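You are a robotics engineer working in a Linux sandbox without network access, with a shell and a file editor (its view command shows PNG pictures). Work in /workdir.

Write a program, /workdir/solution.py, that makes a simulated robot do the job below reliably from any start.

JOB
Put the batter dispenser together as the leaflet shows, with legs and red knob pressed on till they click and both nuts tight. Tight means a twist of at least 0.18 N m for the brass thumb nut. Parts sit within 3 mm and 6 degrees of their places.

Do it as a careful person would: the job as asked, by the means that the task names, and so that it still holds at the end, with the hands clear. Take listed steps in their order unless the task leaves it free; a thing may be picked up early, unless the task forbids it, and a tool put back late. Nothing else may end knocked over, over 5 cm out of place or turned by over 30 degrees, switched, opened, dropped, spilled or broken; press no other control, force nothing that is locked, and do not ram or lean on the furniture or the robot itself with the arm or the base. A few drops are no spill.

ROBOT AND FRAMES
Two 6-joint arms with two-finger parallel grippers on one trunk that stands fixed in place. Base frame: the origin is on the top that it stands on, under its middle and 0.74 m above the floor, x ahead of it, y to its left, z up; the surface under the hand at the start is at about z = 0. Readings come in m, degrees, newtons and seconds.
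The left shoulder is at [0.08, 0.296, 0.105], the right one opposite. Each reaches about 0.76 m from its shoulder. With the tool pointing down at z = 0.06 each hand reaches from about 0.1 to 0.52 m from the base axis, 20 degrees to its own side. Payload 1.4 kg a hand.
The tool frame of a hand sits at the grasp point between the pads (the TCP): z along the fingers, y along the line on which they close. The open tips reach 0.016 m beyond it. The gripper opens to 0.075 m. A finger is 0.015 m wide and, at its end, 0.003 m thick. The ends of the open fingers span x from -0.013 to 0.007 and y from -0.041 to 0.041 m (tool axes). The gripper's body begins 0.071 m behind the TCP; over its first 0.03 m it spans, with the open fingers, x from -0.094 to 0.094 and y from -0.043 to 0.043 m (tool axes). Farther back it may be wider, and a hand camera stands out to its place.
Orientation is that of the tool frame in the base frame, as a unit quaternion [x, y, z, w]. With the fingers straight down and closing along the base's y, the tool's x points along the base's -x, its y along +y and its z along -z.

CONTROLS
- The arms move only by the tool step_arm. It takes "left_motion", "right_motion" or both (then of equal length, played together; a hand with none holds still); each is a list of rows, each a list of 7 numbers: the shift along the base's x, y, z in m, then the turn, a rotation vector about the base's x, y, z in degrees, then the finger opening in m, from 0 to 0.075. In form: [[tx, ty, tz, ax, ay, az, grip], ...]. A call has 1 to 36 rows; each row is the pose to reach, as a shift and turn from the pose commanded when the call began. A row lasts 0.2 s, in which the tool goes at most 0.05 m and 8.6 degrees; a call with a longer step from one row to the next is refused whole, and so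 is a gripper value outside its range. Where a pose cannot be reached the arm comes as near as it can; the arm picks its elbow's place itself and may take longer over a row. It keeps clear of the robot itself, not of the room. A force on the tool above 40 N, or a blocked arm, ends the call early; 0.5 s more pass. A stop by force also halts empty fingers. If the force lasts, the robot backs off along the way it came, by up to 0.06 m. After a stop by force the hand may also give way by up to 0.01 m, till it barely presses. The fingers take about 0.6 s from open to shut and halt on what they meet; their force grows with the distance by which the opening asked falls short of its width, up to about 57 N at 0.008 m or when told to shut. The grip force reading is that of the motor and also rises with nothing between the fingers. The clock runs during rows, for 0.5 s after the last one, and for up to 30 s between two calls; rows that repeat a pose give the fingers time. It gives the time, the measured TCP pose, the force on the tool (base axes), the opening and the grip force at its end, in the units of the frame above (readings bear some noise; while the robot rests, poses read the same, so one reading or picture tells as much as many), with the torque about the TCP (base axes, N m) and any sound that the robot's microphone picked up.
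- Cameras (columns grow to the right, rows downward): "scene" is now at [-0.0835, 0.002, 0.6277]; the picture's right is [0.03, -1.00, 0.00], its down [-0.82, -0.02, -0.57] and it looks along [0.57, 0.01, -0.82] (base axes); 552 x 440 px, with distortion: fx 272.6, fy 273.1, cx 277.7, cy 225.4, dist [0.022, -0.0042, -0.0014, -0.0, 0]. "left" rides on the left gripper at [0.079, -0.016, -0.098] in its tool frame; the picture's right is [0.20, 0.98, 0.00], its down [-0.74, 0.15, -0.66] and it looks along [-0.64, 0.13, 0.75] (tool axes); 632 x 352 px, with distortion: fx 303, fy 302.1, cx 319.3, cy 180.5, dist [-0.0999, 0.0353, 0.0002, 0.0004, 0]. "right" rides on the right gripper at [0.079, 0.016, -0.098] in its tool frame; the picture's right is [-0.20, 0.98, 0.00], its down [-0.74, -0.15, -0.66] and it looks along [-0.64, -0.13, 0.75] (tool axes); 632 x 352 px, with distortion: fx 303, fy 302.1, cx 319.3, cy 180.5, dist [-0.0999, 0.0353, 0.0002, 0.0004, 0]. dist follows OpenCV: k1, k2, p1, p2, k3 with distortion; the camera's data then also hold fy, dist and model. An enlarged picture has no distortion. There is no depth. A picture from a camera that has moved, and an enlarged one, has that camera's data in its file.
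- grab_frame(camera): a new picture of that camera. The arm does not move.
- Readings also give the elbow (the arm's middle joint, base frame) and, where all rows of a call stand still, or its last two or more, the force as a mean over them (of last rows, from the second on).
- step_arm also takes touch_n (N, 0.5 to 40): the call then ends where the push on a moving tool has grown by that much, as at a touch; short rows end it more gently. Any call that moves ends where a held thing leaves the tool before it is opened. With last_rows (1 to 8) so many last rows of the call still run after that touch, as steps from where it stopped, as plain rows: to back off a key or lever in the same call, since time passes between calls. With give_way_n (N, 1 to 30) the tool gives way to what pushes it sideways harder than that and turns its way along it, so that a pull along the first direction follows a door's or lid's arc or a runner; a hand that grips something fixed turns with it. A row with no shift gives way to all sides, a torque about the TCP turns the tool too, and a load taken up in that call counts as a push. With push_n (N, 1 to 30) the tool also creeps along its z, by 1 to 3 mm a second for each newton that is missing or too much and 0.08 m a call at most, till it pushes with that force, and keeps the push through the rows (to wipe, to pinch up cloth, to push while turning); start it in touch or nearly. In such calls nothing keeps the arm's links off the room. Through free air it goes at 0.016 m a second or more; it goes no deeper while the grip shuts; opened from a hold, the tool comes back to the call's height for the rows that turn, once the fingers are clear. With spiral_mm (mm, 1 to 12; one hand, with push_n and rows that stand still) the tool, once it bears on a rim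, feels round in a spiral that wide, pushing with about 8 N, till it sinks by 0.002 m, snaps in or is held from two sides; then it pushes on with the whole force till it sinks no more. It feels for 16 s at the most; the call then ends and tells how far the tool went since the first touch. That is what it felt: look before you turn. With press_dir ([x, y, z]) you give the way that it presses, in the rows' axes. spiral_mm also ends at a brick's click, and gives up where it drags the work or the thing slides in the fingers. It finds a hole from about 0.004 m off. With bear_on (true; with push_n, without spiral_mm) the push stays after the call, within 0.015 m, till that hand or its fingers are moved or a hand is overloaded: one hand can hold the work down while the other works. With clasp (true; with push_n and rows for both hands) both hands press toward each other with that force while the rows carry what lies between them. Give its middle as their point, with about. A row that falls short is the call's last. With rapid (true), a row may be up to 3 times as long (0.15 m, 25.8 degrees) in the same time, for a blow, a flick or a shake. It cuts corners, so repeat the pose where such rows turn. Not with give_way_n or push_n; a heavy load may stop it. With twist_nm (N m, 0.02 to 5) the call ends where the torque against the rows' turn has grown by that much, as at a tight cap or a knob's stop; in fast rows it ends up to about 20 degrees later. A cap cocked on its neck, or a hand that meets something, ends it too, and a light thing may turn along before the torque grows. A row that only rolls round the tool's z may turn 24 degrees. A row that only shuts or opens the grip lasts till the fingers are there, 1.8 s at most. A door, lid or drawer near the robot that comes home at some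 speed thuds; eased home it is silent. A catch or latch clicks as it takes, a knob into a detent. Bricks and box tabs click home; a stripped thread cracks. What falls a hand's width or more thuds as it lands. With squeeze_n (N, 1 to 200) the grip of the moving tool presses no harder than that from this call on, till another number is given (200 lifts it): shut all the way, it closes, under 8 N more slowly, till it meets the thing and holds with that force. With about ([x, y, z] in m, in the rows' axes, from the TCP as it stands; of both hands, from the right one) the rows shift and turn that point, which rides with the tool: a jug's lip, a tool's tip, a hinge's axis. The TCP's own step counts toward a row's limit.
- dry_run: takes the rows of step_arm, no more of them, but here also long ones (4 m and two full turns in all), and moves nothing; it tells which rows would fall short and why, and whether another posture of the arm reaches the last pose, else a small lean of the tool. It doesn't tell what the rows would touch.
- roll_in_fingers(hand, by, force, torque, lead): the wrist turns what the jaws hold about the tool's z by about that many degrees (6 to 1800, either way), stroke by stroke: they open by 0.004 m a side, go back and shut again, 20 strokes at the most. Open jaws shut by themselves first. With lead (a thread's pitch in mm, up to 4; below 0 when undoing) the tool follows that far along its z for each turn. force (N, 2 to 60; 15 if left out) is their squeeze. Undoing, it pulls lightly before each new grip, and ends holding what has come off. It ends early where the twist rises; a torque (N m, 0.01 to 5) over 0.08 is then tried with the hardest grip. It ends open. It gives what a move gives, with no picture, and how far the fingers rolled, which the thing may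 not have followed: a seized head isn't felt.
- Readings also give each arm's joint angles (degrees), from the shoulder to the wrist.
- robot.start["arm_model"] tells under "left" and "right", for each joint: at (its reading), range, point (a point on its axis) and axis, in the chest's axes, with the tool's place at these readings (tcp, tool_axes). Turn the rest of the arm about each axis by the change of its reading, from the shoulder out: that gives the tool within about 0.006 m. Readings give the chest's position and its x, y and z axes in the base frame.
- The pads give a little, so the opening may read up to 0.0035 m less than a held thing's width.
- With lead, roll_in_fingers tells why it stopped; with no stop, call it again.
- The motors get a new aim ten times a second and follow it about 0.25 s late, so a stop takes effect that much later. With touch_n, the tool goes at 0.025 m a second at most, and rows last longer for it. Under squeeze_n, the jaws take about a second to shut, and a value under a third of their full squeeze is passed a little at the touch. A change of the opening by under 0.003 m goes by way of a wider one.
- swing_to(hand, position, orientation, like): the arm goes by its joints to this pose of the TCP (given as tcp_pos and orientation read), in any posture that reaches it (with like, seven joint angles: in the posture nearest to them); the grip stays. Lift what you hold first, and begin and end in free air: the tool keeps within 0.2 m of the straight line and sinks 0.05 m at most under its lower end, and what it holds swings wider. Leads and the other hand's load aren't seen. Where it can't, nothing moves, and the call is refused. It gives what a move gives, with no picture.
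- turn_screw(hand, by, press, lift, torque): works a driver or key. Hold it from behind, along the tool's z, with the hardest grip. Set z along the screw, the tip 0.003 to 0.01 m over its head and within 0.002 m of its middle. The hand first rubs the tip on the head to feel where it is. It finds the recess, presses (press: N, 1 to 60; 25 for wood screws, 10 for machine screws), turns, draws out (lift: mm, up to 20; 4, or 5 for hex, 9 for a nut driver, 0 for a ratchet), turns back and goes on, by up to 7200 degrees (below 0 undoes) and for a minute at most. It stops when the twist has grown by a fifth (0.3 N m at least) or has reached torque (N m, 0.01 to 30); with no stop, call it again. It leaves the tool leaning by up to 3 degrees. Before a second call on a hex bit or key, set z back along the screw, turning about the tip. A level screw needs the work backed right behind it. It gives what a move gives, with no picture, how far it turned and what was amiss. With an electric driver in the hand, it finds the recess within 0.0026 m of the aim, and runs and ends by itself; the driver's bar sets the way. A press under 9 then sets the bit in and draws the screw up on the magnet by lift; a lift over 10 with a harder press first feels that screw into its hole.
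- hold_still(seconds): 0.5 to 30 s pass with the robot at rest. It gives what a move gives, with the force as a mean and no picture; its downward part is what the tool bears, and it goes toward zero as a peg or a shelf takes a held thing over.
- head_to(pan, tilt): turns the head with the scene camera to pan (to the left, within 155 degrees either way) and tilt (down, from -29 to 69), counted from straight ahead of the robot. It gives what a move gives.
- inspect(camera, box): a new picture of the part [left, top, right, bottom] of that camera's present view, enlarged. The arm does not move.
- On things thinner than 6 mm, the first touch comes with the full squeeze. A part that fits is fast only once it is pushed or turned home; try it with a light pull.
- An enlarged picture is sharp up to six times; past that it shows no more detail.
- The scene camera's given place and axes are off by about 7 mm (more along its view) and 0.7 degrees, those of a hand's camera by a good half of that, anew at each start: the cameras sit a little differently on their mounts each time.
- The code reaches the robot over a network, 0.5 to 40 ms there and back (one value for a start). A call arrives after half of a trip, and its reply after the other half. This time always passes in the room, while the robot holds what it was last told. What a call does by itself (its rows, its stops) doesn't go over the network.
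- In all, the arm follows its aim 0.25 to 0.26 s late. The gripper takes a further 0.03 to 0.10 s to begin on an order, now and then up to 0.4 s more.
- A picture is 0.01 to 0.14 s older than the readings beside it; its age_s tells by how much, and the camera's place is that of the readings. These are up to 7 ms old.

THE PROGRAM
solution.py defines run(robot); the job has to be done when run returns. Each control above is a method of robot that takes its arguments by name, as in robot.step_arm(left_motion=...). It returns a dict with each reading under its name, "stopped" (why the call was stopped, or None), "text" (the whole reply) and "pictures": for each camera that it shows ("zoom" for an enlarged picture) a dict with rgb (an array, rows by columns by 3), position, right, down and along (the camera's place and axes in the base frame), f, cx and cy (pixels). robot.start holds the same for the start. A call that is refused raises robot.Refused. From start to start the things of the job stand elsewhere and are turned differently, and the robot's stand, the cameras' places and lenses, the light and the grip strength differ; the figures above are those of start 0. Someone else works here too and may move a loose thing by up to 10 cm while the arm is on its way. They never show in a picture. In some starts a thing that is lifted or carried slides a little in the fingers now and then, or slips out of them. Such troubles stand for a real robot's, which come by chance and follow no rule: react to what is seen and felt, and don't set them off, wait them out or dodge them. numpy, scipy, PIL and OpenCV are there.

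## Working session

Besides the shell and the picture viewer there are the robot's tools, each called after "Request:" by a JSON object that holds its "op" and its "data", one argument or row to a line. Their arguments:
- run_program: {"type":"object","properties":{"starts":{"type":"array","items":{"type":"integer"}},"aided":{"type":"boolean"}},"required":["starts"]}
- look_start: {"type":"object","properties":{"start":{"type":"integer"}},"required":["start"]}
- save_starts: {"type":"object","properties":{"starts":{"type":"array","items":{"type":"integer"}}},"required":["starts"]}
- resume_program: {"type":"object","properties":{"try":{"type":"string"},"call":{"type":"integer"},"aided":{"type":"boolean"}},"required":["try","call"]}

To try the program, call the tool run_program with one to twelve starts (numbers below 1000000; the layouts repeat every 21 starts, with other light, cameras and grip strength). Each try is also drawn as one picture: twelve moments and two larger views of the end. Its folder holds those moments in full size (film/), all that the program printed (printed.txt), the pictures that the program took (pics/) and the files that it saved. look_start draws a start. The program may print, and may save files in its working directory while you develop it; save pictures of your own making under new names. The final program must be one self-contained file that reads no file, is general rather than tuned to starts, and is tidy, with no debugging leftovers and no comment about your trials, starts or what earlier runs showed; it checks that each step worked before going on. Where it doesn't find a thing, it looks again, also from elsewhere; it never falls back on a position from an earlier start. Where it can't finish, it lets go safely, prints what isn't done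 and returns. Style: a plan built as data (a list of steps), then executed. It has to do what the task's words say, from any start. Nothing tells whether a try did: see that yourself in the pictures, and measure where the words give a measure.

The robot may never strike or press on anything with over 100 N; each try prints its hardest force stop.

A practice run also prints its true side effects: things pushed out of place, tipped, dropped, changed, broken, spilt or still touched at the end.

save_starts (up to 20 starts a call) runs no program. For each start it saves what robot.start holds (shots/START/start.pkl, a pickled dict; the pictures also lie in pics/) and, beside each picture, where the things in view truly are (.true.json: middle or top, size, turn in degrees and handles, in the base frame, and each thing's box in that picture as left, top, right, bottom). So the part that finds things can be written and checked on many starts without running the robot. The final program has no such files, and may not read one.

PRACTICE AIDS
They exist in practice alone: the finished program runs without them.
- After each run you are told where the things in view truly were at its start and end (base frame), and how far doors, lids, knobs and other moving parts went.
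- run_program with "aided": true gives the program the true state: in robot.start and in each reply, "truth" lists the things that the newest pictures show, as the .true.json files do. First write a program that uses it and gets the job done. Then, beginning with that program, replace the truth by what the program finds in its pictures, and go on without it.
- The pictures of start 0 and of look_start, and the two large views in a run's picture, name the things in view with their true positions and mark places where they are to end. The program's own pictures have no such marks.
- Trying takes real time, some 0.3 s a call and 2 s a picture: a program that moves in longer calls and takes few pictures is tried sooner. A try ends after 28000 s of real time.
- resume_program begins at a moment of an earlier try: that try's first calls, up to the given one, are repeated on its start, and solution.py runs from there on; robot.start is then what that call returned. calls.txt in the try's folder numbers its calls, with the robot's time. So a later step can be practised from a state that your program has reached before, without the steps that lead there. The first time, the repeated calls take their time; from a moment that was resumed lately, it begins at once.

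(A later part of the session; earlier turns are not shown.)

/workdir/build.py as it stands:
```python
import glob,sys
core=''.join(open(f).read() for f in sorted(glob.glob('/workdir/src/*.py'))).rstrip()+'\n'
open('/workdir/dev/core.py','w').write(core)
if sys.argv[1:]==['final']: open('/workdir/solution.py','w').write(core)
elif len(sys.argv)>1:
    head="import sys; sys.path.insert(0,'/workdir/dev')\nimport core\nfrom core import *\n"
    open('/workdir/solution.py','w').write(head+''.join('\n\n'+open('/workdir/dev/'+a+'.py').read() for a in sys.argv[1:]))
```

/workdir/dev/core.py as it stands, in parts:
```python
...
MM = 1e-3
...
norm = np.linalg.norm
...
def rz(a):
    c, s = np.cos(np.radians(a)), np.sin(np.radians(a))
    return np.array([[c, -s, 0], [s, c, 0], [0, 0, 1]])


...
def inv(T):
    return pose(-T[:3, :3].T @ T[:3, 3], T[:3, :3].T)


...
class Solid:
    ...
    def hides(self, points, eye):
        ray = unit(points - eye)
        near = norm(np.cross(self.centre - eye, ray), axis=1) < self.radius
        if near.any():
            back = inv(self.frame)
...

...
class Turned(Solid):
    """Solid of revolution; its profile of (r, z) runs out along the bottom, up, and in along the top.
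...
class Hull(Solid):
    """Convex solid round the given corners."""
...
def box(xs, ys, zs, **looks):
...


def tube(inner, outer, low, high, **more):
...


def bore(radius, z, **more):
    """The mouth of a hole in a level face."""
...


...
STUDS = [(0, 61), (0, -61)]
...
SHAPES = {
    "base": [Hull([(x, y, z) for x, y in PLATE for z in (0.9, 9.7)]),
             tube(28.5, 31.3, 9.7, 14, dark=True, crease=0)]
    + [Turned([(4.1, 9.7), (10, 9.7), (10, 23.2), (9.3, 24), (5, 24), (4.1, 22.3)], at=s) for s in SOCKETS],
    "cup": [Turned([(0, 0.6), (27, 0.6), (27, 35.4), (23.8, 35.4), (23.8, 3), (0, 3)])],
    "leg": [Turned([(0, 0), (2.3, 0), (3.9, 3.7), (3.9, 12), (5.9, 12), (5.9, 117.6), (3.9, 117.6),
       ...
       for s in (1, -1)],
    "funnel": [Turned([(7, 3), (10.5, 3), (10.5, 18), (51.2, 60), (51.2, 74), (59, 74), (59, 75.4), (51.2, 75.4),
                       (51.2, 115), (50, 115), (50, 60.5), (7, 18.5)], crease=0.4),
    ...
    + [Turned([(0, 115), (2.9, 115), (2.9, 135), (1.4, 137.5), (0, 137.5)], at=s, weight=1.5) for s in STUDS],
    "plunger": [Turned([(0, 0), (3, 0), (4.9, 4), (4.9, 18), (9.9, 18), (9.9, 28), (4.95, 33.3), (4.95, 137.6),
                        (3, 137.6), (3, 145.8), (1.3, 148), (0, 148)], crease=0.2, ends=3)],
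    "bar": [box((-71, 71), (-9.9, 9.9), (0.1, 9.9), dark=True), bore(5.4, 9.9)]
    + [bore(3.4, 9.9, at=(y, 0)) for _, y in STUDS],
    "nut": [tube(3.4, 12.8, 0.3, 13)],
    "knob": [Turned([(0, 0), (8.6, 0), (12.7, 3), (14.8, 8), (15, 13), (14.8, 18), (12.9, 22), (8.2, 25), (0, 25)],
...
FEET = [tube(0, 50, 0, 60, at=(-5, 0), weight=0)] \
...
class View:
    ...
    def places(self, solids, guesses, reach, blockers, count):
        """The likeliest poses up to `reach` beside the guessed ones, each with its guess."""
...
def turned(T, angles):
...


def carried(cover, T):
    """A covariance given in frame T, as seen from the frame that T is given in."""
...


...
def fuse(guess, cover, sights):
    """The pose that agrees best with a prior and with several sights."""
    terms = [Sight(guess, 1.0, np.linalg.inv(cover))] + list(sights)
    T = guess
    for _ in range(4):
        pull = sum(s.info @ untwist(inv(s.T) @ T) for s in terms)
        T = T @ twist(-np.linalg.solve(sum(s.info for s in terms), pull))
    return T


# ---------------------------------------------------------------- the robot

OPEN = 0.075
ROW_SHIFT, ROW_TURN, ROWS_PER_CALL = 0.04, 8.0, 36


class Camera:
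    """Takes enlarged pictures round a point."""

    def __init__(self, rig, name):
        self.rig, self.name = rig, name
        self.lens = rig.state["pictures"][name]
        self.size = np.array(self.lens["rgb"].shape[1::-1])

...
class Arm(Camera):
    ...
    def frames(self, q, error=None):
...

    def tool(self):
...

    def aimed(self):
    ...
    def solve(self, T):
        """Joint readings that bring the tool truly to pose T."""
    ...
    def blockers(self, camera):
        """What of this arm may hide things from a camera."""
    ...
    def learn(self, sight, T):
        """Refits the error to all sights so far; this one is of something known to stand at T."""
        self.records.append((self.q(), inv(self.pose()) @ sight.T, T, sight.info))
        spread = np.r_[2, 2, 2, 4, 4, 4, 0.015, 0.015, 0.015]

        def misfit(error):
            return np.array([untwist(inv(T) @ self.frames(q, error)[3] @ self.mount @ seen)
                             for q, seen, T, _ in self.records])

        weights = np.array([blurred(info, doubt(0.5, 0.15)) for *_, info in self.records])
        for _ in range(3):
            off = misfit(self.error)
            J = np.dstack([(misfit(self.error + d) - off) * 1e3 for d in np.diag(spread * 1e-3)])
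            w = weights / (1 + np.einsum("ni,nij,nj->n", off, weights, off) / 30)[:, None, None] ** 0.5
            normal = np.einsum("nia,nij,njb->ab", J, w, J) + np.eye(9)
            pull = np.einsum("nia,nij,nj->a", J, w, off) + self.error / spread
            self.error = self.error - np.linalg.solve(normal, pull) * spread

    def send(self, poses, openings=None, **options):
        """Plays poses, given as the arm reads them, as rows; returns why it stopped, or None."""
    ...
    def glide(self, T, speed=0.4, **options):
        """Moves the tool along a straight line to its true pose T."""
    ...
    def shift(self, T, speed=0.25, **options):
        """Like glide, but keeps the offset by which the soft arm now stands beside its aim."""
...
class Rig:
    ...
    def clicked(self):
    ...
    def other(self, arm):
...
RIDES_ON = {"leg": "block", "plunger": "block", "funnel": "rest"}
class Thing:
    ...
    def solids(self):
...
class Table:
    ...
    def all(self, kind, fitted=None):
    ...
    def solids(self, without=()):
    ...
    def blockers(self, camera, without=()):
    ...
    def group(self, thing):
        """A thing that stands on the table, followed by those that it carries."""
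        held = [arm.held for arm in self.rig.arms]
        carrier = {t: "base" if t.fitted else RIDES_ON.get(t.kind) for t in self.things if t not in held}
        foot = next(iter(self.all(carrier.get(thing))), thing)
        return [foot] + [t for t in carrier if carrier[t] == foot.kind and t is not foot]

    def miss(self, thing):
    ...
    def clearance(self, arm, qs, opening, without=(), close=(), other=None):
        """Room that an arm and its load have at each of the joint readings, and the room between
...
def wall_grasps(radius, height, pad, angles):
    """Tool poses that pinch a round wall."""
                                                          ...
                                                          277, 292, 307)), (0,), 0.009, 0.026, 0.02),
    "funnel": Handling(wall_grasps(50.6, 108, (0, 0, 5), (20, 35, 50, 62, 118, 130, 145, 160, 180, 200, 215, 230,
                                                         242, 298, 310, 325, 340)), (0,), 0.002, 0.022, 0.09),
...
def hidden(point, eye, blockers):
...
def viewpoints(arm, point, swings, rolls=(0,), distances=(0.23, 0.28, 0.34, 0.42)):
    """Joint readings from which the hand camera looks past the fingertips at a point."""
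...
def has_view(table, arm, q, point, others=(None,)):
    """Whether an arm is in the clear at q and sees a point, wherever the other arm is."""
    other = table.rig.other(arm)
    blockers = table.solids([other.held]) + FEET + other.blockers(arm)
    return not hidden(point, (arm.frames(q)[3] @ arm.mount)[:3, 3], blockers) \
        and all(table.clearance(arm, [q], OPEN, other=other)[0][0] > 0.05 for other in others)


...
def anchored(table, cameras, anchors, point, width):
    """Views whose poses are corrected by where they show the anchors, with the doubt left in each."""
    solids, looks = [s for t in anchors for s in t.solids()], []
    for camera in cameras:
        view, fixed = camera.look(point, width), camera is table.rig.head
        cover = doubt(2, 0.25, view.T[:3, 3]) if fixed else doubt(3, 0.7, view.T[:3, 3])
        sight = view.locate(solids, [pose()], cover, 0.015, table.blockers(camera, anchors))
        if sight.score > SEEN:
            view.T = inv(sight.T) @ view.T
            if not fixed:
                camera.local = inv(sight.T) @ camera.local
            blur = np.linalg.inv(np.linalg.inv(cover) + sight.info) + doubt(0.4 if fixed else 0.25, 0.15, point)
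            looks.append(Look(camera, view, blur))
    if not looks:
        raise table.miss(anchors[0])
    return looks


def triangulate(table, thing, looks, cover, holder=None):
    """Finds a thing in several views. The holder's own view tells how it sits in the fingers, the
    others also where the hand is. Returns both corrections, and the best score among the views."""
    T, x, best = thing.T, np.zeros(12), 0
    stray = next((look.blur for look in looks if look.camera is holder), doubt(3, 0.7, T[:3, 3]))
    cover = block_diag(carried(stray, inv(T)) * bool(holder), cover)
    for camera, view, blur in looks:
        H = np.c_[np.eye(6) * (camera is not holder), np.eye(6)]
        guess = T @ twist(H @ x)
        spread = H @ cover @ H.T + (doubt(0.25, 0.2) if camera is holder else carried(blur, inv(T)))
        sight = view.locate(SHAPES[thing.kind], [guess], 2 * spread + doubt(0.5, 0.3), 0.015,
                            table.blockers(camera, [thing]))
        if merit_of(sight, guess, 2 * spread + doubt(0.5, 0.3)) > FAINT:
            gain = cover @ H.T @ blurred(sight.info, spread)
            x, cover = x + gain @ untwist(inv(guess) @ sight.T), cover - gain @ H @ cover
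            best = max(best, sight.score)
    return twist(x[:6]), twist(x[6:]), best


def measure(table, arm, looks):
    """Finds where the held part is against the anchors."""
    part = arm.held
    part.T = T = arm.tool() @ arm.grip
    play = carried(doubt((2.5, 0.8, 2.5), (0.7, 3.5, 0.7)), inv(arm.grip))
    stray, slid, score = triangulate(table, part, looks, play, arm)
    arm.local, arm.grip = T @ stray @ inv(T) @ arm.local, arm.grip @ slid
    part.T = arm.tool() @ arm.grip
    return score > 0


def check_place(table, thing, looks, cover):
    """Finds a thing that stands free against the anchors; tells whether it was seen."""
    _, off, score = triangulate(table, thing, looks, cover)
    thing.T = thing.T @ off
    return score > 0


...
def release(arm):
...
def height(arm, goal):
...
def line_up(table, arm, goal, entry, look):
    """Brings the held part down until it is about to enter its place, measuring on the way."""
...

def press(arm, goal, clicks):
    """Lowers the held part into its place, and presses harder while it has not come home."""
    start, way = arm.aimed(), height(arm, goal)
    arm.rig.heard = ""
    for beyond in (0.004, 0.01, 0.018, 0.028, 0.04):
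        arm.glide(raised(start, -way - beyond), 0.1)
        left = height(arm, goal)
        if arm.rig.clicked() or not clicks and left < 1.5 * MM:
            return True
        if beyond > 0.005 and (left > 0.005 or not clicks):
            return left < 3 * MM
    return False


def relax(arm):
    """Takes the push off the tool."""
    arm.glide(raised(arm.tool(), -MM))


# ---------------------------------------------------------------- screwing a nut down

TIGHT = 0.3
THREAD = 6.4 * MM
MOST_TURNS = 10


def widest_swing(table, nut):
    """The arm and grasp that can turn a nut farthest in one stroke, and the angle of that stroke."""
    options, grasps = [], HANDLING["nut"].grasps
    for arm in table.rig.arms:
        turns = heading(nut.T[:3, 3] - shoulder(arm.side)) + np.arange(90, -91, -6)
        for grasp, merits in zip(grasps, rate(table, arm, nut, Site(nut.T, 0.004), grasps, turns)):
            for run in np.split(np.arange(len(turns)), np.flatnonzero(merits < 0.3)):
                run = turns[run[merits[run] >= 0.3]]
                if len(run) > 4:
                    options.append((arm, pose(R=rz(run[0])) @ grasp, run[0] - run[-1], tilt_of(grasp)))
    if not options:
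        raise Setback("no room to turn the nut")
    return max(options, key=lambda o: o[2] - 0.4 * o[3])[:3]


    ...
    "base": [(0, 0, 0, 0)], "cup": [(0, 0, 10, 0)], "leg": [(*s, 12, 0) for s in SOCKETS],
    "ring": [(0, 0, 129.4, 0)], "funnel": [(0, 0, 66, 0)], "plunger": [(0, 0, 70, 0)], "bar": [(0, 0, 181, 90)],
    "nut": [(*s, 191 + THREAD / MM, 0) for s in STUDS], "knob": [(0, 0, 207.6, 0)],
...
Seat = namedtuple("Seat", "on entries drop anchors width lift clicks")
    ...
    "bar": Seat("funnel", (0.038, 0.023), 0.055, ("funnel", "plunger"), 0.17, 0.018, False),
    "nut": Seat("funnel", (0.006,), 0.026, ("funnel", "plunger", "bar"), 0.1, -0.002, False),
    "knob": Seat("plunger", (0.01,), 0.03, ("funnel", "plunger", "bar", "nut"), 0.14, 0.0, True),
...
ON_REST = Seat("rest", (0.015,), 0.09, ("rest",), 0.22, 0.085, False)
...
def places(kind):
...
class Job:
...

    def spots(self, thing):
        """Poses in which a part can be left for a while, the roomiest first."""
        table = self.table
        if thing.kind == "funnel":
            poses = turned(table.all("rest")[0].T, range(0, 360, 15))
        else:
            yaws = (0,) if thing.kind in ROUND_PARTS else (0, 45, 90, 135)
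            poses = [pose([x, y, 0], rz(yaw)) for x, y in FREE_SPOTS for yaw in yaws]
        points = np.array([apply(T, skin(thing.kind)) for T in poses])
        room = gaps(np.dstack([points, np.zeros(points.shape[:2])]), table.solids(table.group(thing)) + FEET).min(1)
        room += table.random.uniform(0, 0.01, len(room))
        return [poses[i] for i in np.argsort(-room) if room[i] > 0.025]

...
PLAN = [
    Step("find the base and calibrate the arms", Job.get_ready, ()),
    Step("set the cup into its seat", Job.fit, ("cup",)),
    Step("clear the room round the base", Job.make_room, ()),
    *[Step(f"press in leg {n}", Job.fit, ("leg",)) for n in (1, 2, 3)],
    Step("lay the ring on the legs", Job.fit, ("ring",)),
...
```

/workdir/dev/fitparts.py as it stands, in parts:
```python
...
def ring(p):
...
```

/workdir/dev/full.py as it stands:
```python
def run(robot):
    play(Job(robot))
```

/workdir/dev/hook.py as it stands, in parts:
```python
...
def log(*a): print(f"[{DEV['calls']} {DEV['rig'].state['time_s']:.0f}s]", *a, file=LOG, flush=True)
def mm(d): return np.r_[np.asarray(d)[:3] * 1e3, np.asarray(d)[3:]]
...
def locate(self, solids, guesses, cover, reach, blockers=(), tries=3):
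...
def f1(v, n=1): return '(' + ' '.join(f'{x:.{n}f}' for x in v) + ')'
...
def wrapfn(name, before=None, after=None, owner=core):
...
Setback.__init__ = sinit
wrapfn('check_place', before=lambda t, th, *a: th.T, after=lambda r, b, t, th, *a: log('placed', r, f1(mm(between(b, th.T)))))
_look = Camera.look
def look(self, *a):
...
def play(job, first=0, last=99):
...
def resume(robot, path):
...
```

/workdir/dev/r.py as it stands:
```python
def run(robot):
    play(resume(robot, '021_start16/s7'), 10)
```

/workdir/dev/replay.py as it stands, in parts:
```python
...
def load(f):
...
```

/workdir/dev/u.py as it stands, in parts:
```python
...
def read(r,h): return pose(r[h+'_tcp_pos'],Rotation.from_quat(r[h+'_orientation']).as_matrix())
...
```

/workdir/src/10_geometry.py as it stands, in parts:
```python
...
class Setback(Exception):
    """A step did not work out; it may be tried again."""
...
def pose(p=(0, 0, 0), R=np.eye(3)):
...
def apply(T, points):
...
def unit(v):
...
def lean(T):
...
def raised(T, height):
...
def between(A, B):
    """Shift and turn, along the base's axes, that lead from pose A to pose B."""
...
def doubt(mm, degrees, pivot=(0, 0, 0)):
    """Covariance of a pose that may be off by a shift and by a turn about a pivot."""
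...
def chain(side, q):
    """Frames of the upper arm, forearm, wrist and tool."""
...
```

```bash
cd /workdir && cat > dev/ed.py <<'EOF'
def sub(f,a,b,n=1):
    import glob
    f=glob.glob('/workdir/src/'+f+'*')[0] if '/' not in f else '/workdir/'+f
    s=open(f).read(); assert a in s,(f,a); open(f,'w').write(s.replace(a,b,n))
def swap(f,first,last,new):
    """replace from `first` up to (not including) `last`"""
    import glob
    f=glob.glob('/workdir/src/'+f+'*')[0] if '/' not in f else '/workdir/'+f
    s=open(f).read(); i=s.index(first); j=s.index(last,i+1) if last else len(s); open(f,'w').write(s[:i]+new+s[j:])
EOF
cd dev && python3 - <<'EOF'
from ed import *
swap('20','    "funnel": [Turned','    "plunger"','''    "funnel": [Turned([(7, 3), (10.5, 3), (10.5, 18), (51.6, 60), (51.6, 74), (59.2, 74), (59.2, 76), (51.6, 76),
                       (51.6, 115), (51.1, 115), (51.1, 61.2), (7, 18.5)], crease=0.4),
               box((51.6, 81.5), (-9.1, 9.1), (82, 93.6), weight=0.5),
               Hull([(x, s * y, z) for x in (81.5, 145.5) for s in (1, -1)
                     for y, z in ((7.2, 79.2), (9.3, 81.3), (9.3, 94.2), (7.2, 96.3))], dark=True, crease=0)]
    + [box((-9.8, 9.8), (np.sign(y) * 51.6, np.sign(y) * 71), (110.3, 115)) for _, y in STUDS]
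    + [Turned([(0, 115), (2.85, 115), (2.85, 136.1), (1.9, 137), (0, 137)], at=s, weight=1.5) for s in STUDS],
''')
sub('20','box((-71, 71), (-9.9, 9.9), (0.1, 9.9), dark=True), bore(5.4, 9.9)]\n    + [bore(3.4, 9.9,','box((-71, 71), (-9.8, 9.8), (0.1, 10.1), dark=True), bore(5.4, 10.1)]\n    + [bore(3.5, 10.1,')
sub('20','tube(3.4, 12.8, 0.3, 13)','tube(3.2, 12.8, 0.2, 12.8)')
sub('60','wall_grasps(50.6,','wall_grasps(51.4,')
EOF
cd .. && python3 build.py && cat > /tmp/t.py <<'EOF'
import sys; sys.path.insert(0,'/workdir/dev')
from u import *
job,_,_=pickle.load(open('/workdir/runs/027_start16/s10.pkl','rb')); table=job.table; L,R=job.rig.arms
F=table.all('funnel')[0].T
point=apply(F,[0,-.061,.135]); others=[R.q()]
t=time.time(); found=list(viewpoints(L,point,range(-90,91,15),(0,35,-35,70,-70))); print(len(found),time.time()-t)
for q in found[::max(1,len(found)//15)]:
    cam=(L.frames(q)[3]@L.mount)[:3,3]
    print(q.round(),(cam-point).round(2),hidden(point,cam,table.solids()+R.blockers(L)),table.clearance(L,[q],OPEN)[0].round(3))
print([ (t.kind,any(s.hides(np.array([point]),cam)[0] for s in t.solids())) for t in table.things if t.fitted])
EOF
python3 /tmp/t.py
```

```text
87 0.08734798431396484
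[-31.  -7.  86.  78.  33.  43.] [-0.05  0.21  0.08] True [0.03]
[-64. -17.  95.  66. -18. -19.] [-0.18  0.12  0.08] True [0.03]
[-22. -19.  95.  79.  36.  91.] [0.01 0.26 0.09] True [0.05]
[-62. -24. 105.  59. -12.  35.] [-0.1   0.19  0.08] True [0.03]
[-80.  -4.  87.  76. -42.  -7.] [-0.18  0.12  0.08] True [0.02]
[-43. -15.  91.  69.  11. -36.] [-0.17  0.11  0.12] True [0.01]
[-54. -16.  93.  68.  -6. -56.] [-0.19  0.06  0.12] True [0.]
[-65. -13.  89.  72. -23. -76.] [-0.2   0.01  0.12] True [-0.01]
[-56. -23. 102.  65.  -3. 101.] [0.   0.17 0.16] True [0.01]
[-69. -18.  98.  68. -21.  79.] [-0.04  0.16  0.16] True [0.01]
[-62. -42. 130.  39. -10.  78.] [-0.05  0.21  0.08] True [0.02]
[-81. -32. 124.  43. -38.  57.] [-0.1   0.19  0.08] True [0.03]
[-98. -20. 109.  74. -58.  19.] [-0.18  0.2   0.09] True [0.04]
[-14. -21. 103.  73.  49. -33.] [-0.16  0.18  0.14] True [0.06]
[-30. -30. 118.  47.  28. -63.] [-0.17  0.11  0.12] True [0.03]
[-40. -10.  86.  76.  12. -83.] [-0.13  0.03  0.19] True [-0.01]
[ -78.  -44.  107.   68.  -24. -100.] [-0.28  0.09  0.18] True [0.06]
[ -68.  -34.  119.   47.  -28. -103.] [-0.2   0.01  0.12] True [0.01]
[('base', False), ('plunger', False), ('leg', False), ('leg', False), ('leg', False), ('funnel', True), ('ring', False), ('cup', False), ('bar', False), ('nut', True)]
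```

```bash
cd /workdir/dev && python3 - <<'EOF'
from ed import *
sub('75','''    blockers = table.solids([other.held]) + FEET + other.blockers(arm)
    return not hidden(point, (arm.frames(q)[3] @ arm.mount)[:3, 3], blockers) \\
''','''    blockers, eye = table.solids([other.held]) + FEET + other.blockers(arm), (arm.frames(q)[3] @ arm.mount)[:3, 3]
    return not hidden(point + 0.02 * unit(eye - point), eye, blockers) \\
''')
sub('78','''        cover = doubt(2, 0.25, view.T[:3, 3]) if fixed else doubt(3, 0.7, view.T[:3, 3])
''','''        cover = doubt(2, 0.25, view.T[:3, 3]) if fixed else doubt(3, 0.7, view.T[:3, 3])
        cover = cover + doubt(0.7, (0.3, 0.3, 1), anchors[0].T[:3, 3])
''')
sub('78','''        sight = view.locate(SHAPES[thing.kind], [guess], 2 * spread + doubt(0.5, 0.3), 0.015,
                            table.blockers(camera, [thing]))
''','''        guesses = turned(guess, (0, -3, 3) if thing.kind in ("ring", "funnel") else (0,))
        sight = view.locate(SHAPES[thing.kind], guesses, 2 * spread + doubt(0.5, 0.3), 0.015,
                            table.blockers(camera, [thing]))
''')
sub('78','''    play = carried(doubt((2.5, 0.8, 2.5), (0.7, 3.5, 0.7)), inv(arm.grip))
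''','''    play = carried(doubt((2.5, 0.8, 2.5), (0.7, 3.5, 0.7)), inv(arm.grip)) + doubt(0, (0, 0, 1.5))
''')
swap('78','def check_place',None,'''def find_standing(table, thing, looks):
    """Where a thing that stands free is against the anchors, or None if it is not seen."""
    _, off, score = triangulate(table, thing, looks, doubt(1.5, 1.5))
    return thing.T @ off if score else None


''')
swap('80','def press','def relax','''def enter(arm, goal, entry):
    """Lowers the held part lightly into the mouth of its place. If it lands on the rim instead, it
    rubs round in growing circles. Tells whether it has dropped in."""
    low = raised(arm.aimed(), entry - 0.006 - height(arm, goal))
    arm.glide(low, 0.1)
    landed = arm.tool()
    for radius in (1.8 * MM, 3 * MM, 4.2 * MM):
        if height(arm, goal) < entry - 0.003:
            break
        circle = [pose(radius * rz(a)[:, 0]) @ low for a in range(0, 391, 30)] + [low] * 2
        arm.send([chain(arm.side, arm.solve(T))[3] for T in circle])
    arm.glide(pose(between(landed, arm.tool())[:3] * [1, 1, 0]) @ low) if radius > 2 * MM else None
    return height(arm, goal) < entry - 0.003


def press(arm, goal, clicks):
    """Lowers the held part home, and presses harder while it has not come there."""
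    start, way = arm.aimed(), height(arm, goal)
    for beyond in (0.003, 0.01, 0.018, 0.028, 0.04) if clicks else (0.002, 0.008):
        if not (arm.rig.clicked() if clicks else height(arm, goal) < 0.8 * MM):
            arm.glide(raised(start, -way - beyond), 0.1)
        if beyond > 0.005 and height(arm, goal) > 0.006:
            break
    return arm.rig.clicked() if clicks else height(arm, goal) < 3 * MM


''')
sub('80','''        arm.send([chain(arm.side, arm.solve(T))[3] for T in circle])
    arm.glide(pose(between(landed, arm.tool())[:3] * [1, 1, 0]) @ low) if radius > 2 * MM else None
    return height(arm, goal) < entry - 0.003
''','''        arm.send([chain(arm.side, arm.solve(T))[3] for T in circle])
    found = between(landed, arm.tool())[:3] * [1, 1, 0]
    if norm(found) > MM:
        arm.glide(pose(found) @ low)
    return height(arm, goal) < entry - 0.003
''')
sub('80','''def relax(arm):
    """Takes the push off the tool."""
    arm.glide(raised(arm.tool(), -MM))
''','''def relax(arm):
    """Takes the push off the tool."""
    arm.glide(arm.tool())


def misplaced(T, goal, margin):
    """Whether a part lies farther from its goal than `margin` times 3 mm or 6 degrees."""
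    return norm(between(goal, T)[:3]) > margin * 3 * MM or lean(inv(goal) @ T) > margin * 6


def insert(table, arm, goal, seat, look):
    """Tries once to bring the held part home; tells whether it is there."""
    arm.rig.heard = ""
    for entry in seat.entries:
        line_up(table, arm, goal, entry, look)
        if not enter(arm, goal, entry):
            return False
    if not press(arm, goal, seat.clicks):
        return False
    relax(arm)
    if not seat.clicks:
        measure(table, arm, look())
    return seat.clicks or height(arm, goal) < 2.5 * MM and not misplaced(arm.held.T, goal, 2)
''')
sub('80','o[2] - 0.4 * o[3]','o[2] - 1.5 * abs(o[3] - 42)')
swap('90','        for _ in range(3):\n            for entry','    def spots','''        for _ in range(4):
            if insert(table, arm, goal, seat, look):
                break
            relax(arm)
            arm.shift(raised(arm.tool(), seat.entries[0] + 0.016 - height(arm, goal)))
        else:
            raise Setback(f"the {thing.kind} doesn't go home")
        release(arm)
        thing.T = goal
        found = find_standing(table, thing, look())
        if found is None and not seat.clicks:
            thing.sure = False
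            raise Setback(f"the {thing.kind} has not stayed in its place")
        if not seat.clicks and misplaced(found, goal, 1.5):
            thing.T = found
            raise Setback(f"the {thing.kind} doesn't sit right")
        thing.fitted, thing.T = seat is not ON_REST, found if thing.kind in ("cup", "ring", "funnel") else goal

''')
sub('90','"plunger": [(0, 0, 70, 0)]','"plunger": [(0, 0, 70.4, 0)]')
sub('90','207.6','208')
sub('90','Seat("funnel", (0.006,)','Seat("funnel", (0.0057,)')
sub('80','THREAD = 6.4 * MM','THREAD = 6.2 * MM')
sub('50','''        carrier = {t: "base" if t.fitted else RIDES_ON.get(t.kind) for t in self.things if t not in held}
        foot = next(iter(self.all(carrier.get(thing))), thing)
        return [foot] + [t for t in carrier if carrier[t] == foot.kind and t is not foot]
''','''        def carrier(t):
            under = self.all("base" if t.fitted else RIDES_ON.get(t.kind))
            rides = under and t not in held and lean(t.T) < 20 \\
                and (t.fitted or abs(apply(inv(under[0].T), t.T[:3, 3])[1]) < 0.01 and t.T[2, 3] < 0.02)
            return under[0] if rides else t

        foot = carrier(thing)
        return [foot] + [t for t in self.things if carrier(t) is foot and t is not foot]
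''')
sub('50','''        held = [arm.held for arm in self.rig.arms]
''','''        held = [arm.held for arm in self.rig.arms]

''')
sub('dev/hook.py',"wrapfn('check_place', before=lambda t, th, *a: th.T, after=lambda r, b, t, th, *a: log('placed', r, f1(mm(between(b, th.T)))))","wrapfn('find_standing', after=lambda r, b, t, th, *a: log('placed', None if r is None else f1(mm(between(th.T, r)))))\nwrapfn('enter', after=lambda r, b, arm, g, e: log('entered', r, f'{(height(arm, g) - e) * 1e3:.1f}'))")
open('r.py','w').write('''def run(robot):
    job = resume(robot, '021_start16/s7'); F = job.table.all('funnel')[0]; F.T = F.T @ pose(R=rz(-.7))
    for k in ('bar', 'plunger'): job.table.all(k)[0].T = F.T @ inv(places('funnel')[0]) @ places(k)[0]
    play(job, 10)
''')
EOF
cd .. && python3 build.py hook r
```

```text
(no output)
```

Request:
{"op": "resume_program", "data": {
  "try": "021_start16",
  "call": 331,
  "aided": true
}}

```text
start 16: the program ran to its end; ended at 1260 s after 402 calls; force stops 0; side effects: none; picture: runs/028_start16/film.png
truly, at the start (base frame, m): dispenser base middle [0.272, 0.068, 0.012], turned 4.0 degrees; drip cup middle [0.344, 0.543, 0.018], turned -35.0 degrees; carrier ring middle [0.246, 0.305, 0.014], turned -60.0 degrees; batter funnel middle [0.421, -0.244, 0.07], turned -90.0 degrees; valve plunger middle [0.433, 0.221, 0.078], turned -88.0 degrees; guide bar middle [0.361, -0.078, 0.005], turned 167.0 degrees; dispenser leg middle [0.428, 0.365, 0.075], turned -88.0 degrees; dispenser leg middle [0.43, 0.317, 0.075], turned -88.0 degrees; dispenser leg middle [0.431, 0.269, 0.075], turned -88.0 degrees; brass thumb nut middle [0.26, -0.158, 0.007], turned -146.0 degrees; brass thumb nut middle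 [0.281, -0.413, 0.007], turned 140.0 degrees; red plunger knob middle [0.501, -0.012, 0.013], turned 92.0 degrees; drying block middle [0.431, 0.293, 0.011], turned -88.0 degrees; funnel rest middle [0.421, -0.199, 0.038], turned -80.0 degrees; dispenser leaflet middle [0.579, 0.35, 0.133], turned -90.0 degrees
truly, at the end (base frame, m): dispenser base middle [0.272, 0.068, 0.012], turned 4.0 degrees; drip cup middle [0.273, 0.057, 0.028], turned -122.0 degrees; carrier ring middle [0.274, 0.067, 0.144], turned 5.0 degrees; batter funnel middle [0.319, 0.062, 0.137], turned 6.0 degrees; valve plunger middle [0.275, 0.058, 0.146], turned -74.0 degrees; guide bar middle [0.275, 0.057, 0.187], turned -84.0 degrees; dispenser leg middle [0.212, 0.024, 0.077], turned -147.0 degrees; dispenser leg middle [0.268, 0.128, 0.077], turned -114.0 degrees; brass thumb nut middle [0.268, 0.118, 0.199], turned 164.0 degrees; brass thumb nut middle [0.281, -0.003, 0.199], turned 144.0 degrees; red plunger knob middle [0.275, 0.058, 0.223], turned 119.0 degrees
DONE
```

```bash
cd /workdir
grep -v " see \| mv " runs/028_start16/log.txt | cut -c1-175 | awk '/stroke/{n++; if(n%6!=0 && $0 ~ /None/) next} {print}'
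```

```text
[331 516s] STEP 10 set nut 1 on its stud
[332 516s] HOLD nut 1.12 right 28 [30, 50] (290 -423 0)
[347 538s] picked  F(0.8 0.5 -1.5) M(-0.03 -0.02 -0.01) a-r(3.4 -2.5 4.4) w24.7 off (-0.7 0.0 -1.0 -0.0 -0.5 0.0)
[352 548s] measured True (-8.0 -1.9 26.6 -1.5 1.1 0.4)  slid (1.6 -0.4 -1.3 0.1 1.8 -0.0) local (-4.7 -0.7 0.5 -0.1 -0.2 0.2)
[358 557s] measured True (-1.6 -2.1 15.9 -0.6 0.1 0.3)  slid (1.3 -0.3 -2.5 0.0 0.5 -0.0) local (-4.9 -0.1 0.9 -0.1 -0.2 0.4)
[361 566s] entered True -4.6
[367 570s] measured True (0.9 -1.0 1.4 -1.0 0.3 0.2)  slid (0.0 -0.1 0.2 -0.0 2.1 0.0) local (-3.1 -0.7 1.0 -0.6 -0.3 0.5)
[372 578s] placed (0.1 -0.0 0.4 0.0 0.3 -0.0)
[372 578s] checkpoint s10 372
[372 578s] STEP 11 tighten nut 1
[372 578s] SWING right 102.0 45
[417 671s] stroke None  F(0.8 -3.5 0.0) M(-0.05 0.10 0.12) a-r(1.6 1.3 -1.8) w24.4
[449 737s] stroke None  F(-0.8 -3.8 -0.5) M(-0.05 0.07 0.05) a-r(2.2 0.7 -0.5) w24.7
[481 802s] stroke None  F(0.3 -7.9 -0.2) M(0.09 0.11 0.10) a-r(-1.5 3.0 -1.1) w24.2
[503 846s]    reply step_arm stopped in row 10 (right hand): the torque grew by the amount asked; the commanded pose is now the measured one {'stopped in row 10 (right hand)':
[503 846s] stroke stopped in row 10 (right hand): the torque grew by the amount asked; the commanded pose is now the measured one  F(-1.0 -0.9 -0.5) M(0.03 0.03 -0.07) a-r(0.0
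[509 854s]    reply step_arm stopped in row 3 (right hand): the torque grew by the amount asked; the commanded pose is now the measured one {'stopped in row 3 (right hand)': '
[509 854s] stroke stopped in row 3 (right hand): the torque grew by the amount asked; the commanded pose is now the measured one  F(-1.4 -0.2 -0.4) M(-0.09 0.07 -0.06) a-r(0.0
[512 858s] checkpoint s11 512
[512 858s] STEP 12 set nut 2 on its stud
[513 858s] HOLD nut 1.09 right 34 [90, 60] (269 -167 0)
[526 876s] picked  F(1.1 0.2 -3.4) M(0.04 -0.05 0.00) a-r(2.7 2.4 3.4) w24.4 off (-0.7 -0.0 -0.5 0.0 0.0 0.0)
[529 881s] measured True (-4.8 -4.8 22.0 -1.4 0.4 -0.7)  slid (1.1 -0.3 0.4 -0.0 0.6 0.0) local (-2.6 -0.9 -2.4 -0.5 -0.2 -0.6)
[533 888s] measured True (-1.8 0.6 12.6 -0.3 -0.2 0.3)  slid (0.5 -0.1 -0.5 -0.1 -0.0 0.0) local (-3.4 0.0 -2.8 -0.6 -0.2 -0.4)
[536 896s] entered True -3.0
[540 898s] measured True (0.9 2.2 -0.7 -0.5 0.3 0.3)  slid (0.3 -0.1 -0.3 0.0 1.3 -0.0) local (-3.0 0.4 -3.0 -0.8 -0.2 -0.4)
[544 905s] placed (-0.4 0.7 -0.1 -0.9 0.4 -0.0)
[544 905s] checkpoint s12 544
[544 905s] STEP 13 tighten nut 2
[544 905s] SWING right 96.0 45
[561 936s] stroke None  F(-0.1 -4.3 0.7) M(-0.21 -0.17 0.08) a-r(-5.5 2.9 -5.2) w24.4
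[595 1004s] stroke None  F(-0.2 -3.5 0.3) M(-0.17 -0.05 0.06) a-r(-5.8 3.0 -6.0) w24.4
[629 1071s] stroke None  F(0.2 -3.9 -0.1) M(-0.19 -0.06 0.07) a-r(-4.5 2.4 -4.3) w24.4
[663 1140s] stroke None  F(1.0 -0.9 0.5) M(-0.23 -0.02 0.03) a-r(-6.1 3.6 -3.5) w24.7
[686 1186s]    reply step_arm stopped in row 15 (right hand): the torque grew by the amount asked; the commanded pose is now the measured one {'stopped in row 15 (right hand)'
[686 1186s] stroke stopped in row 15 (right hand): the torque grew by the amount asked; the commanded pose is now the measured one  F(1.1 1.6 2.0) M(0.10 0.12 -0.01) a-r(0.0 0
[692 1194s]    reply step_arm stopped in row 3 (right hand): the torque grew by the amount asked; the commanded pose is now the measured one {'stopped in row 3 (right hand)': 
[692 1194s] stroke stopped in row 3 (right hand): the torque grew by the amount asked; the commanded pose is now the measured one  F(-4.5 -4.0 -5.5) M(0.17 -0.11 -0.23) a-r(0.
[695 1198s] checkpoint s13 695
[695 1198s] STEP 14 press on the knob
[696 1198s] HOLD knob 1.10 right 34 [40, 60] (510 -23 0)
[710 1216s] picked  F(0.3 0.3 -2.4) M(0.04 -0.02 -0.04) a-r(2.0 2.0 10.2) w28.6 off (2.5 0.0 -1.1 -0.0 0.3 -0.0)
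[715 1225s] measured True (-8.8 -1.9 28.2 -0.9 0.0 -2.5)  slid (0.4 -0.1 0.1 0.0 0.7 -0.0) local (-7.2 0.2 -0.6 -0.2 -0.3 -2.3)
[720 1232s] measured True (0.1 2.0 15.8 -0.7 0.1 0.0)  slid (-0.3 -0.0 0.3 0.0 0.2 -0.0) local (-7.8 0.2 -0.6 -0.2 -0.4 -2.2)
[723 1241s] entered True -5.4
[725 1244s]    reply step_arm None {'heard': 'snap'}
[731 1248s] placed (-0.2 0.3 0.8 -0.0 0.1 -0.0)
[731 1248s] checkpoint s14 731
[731 1248s] STEP 15 take the hands away
[733 1260s] checkpoint s15 733
```

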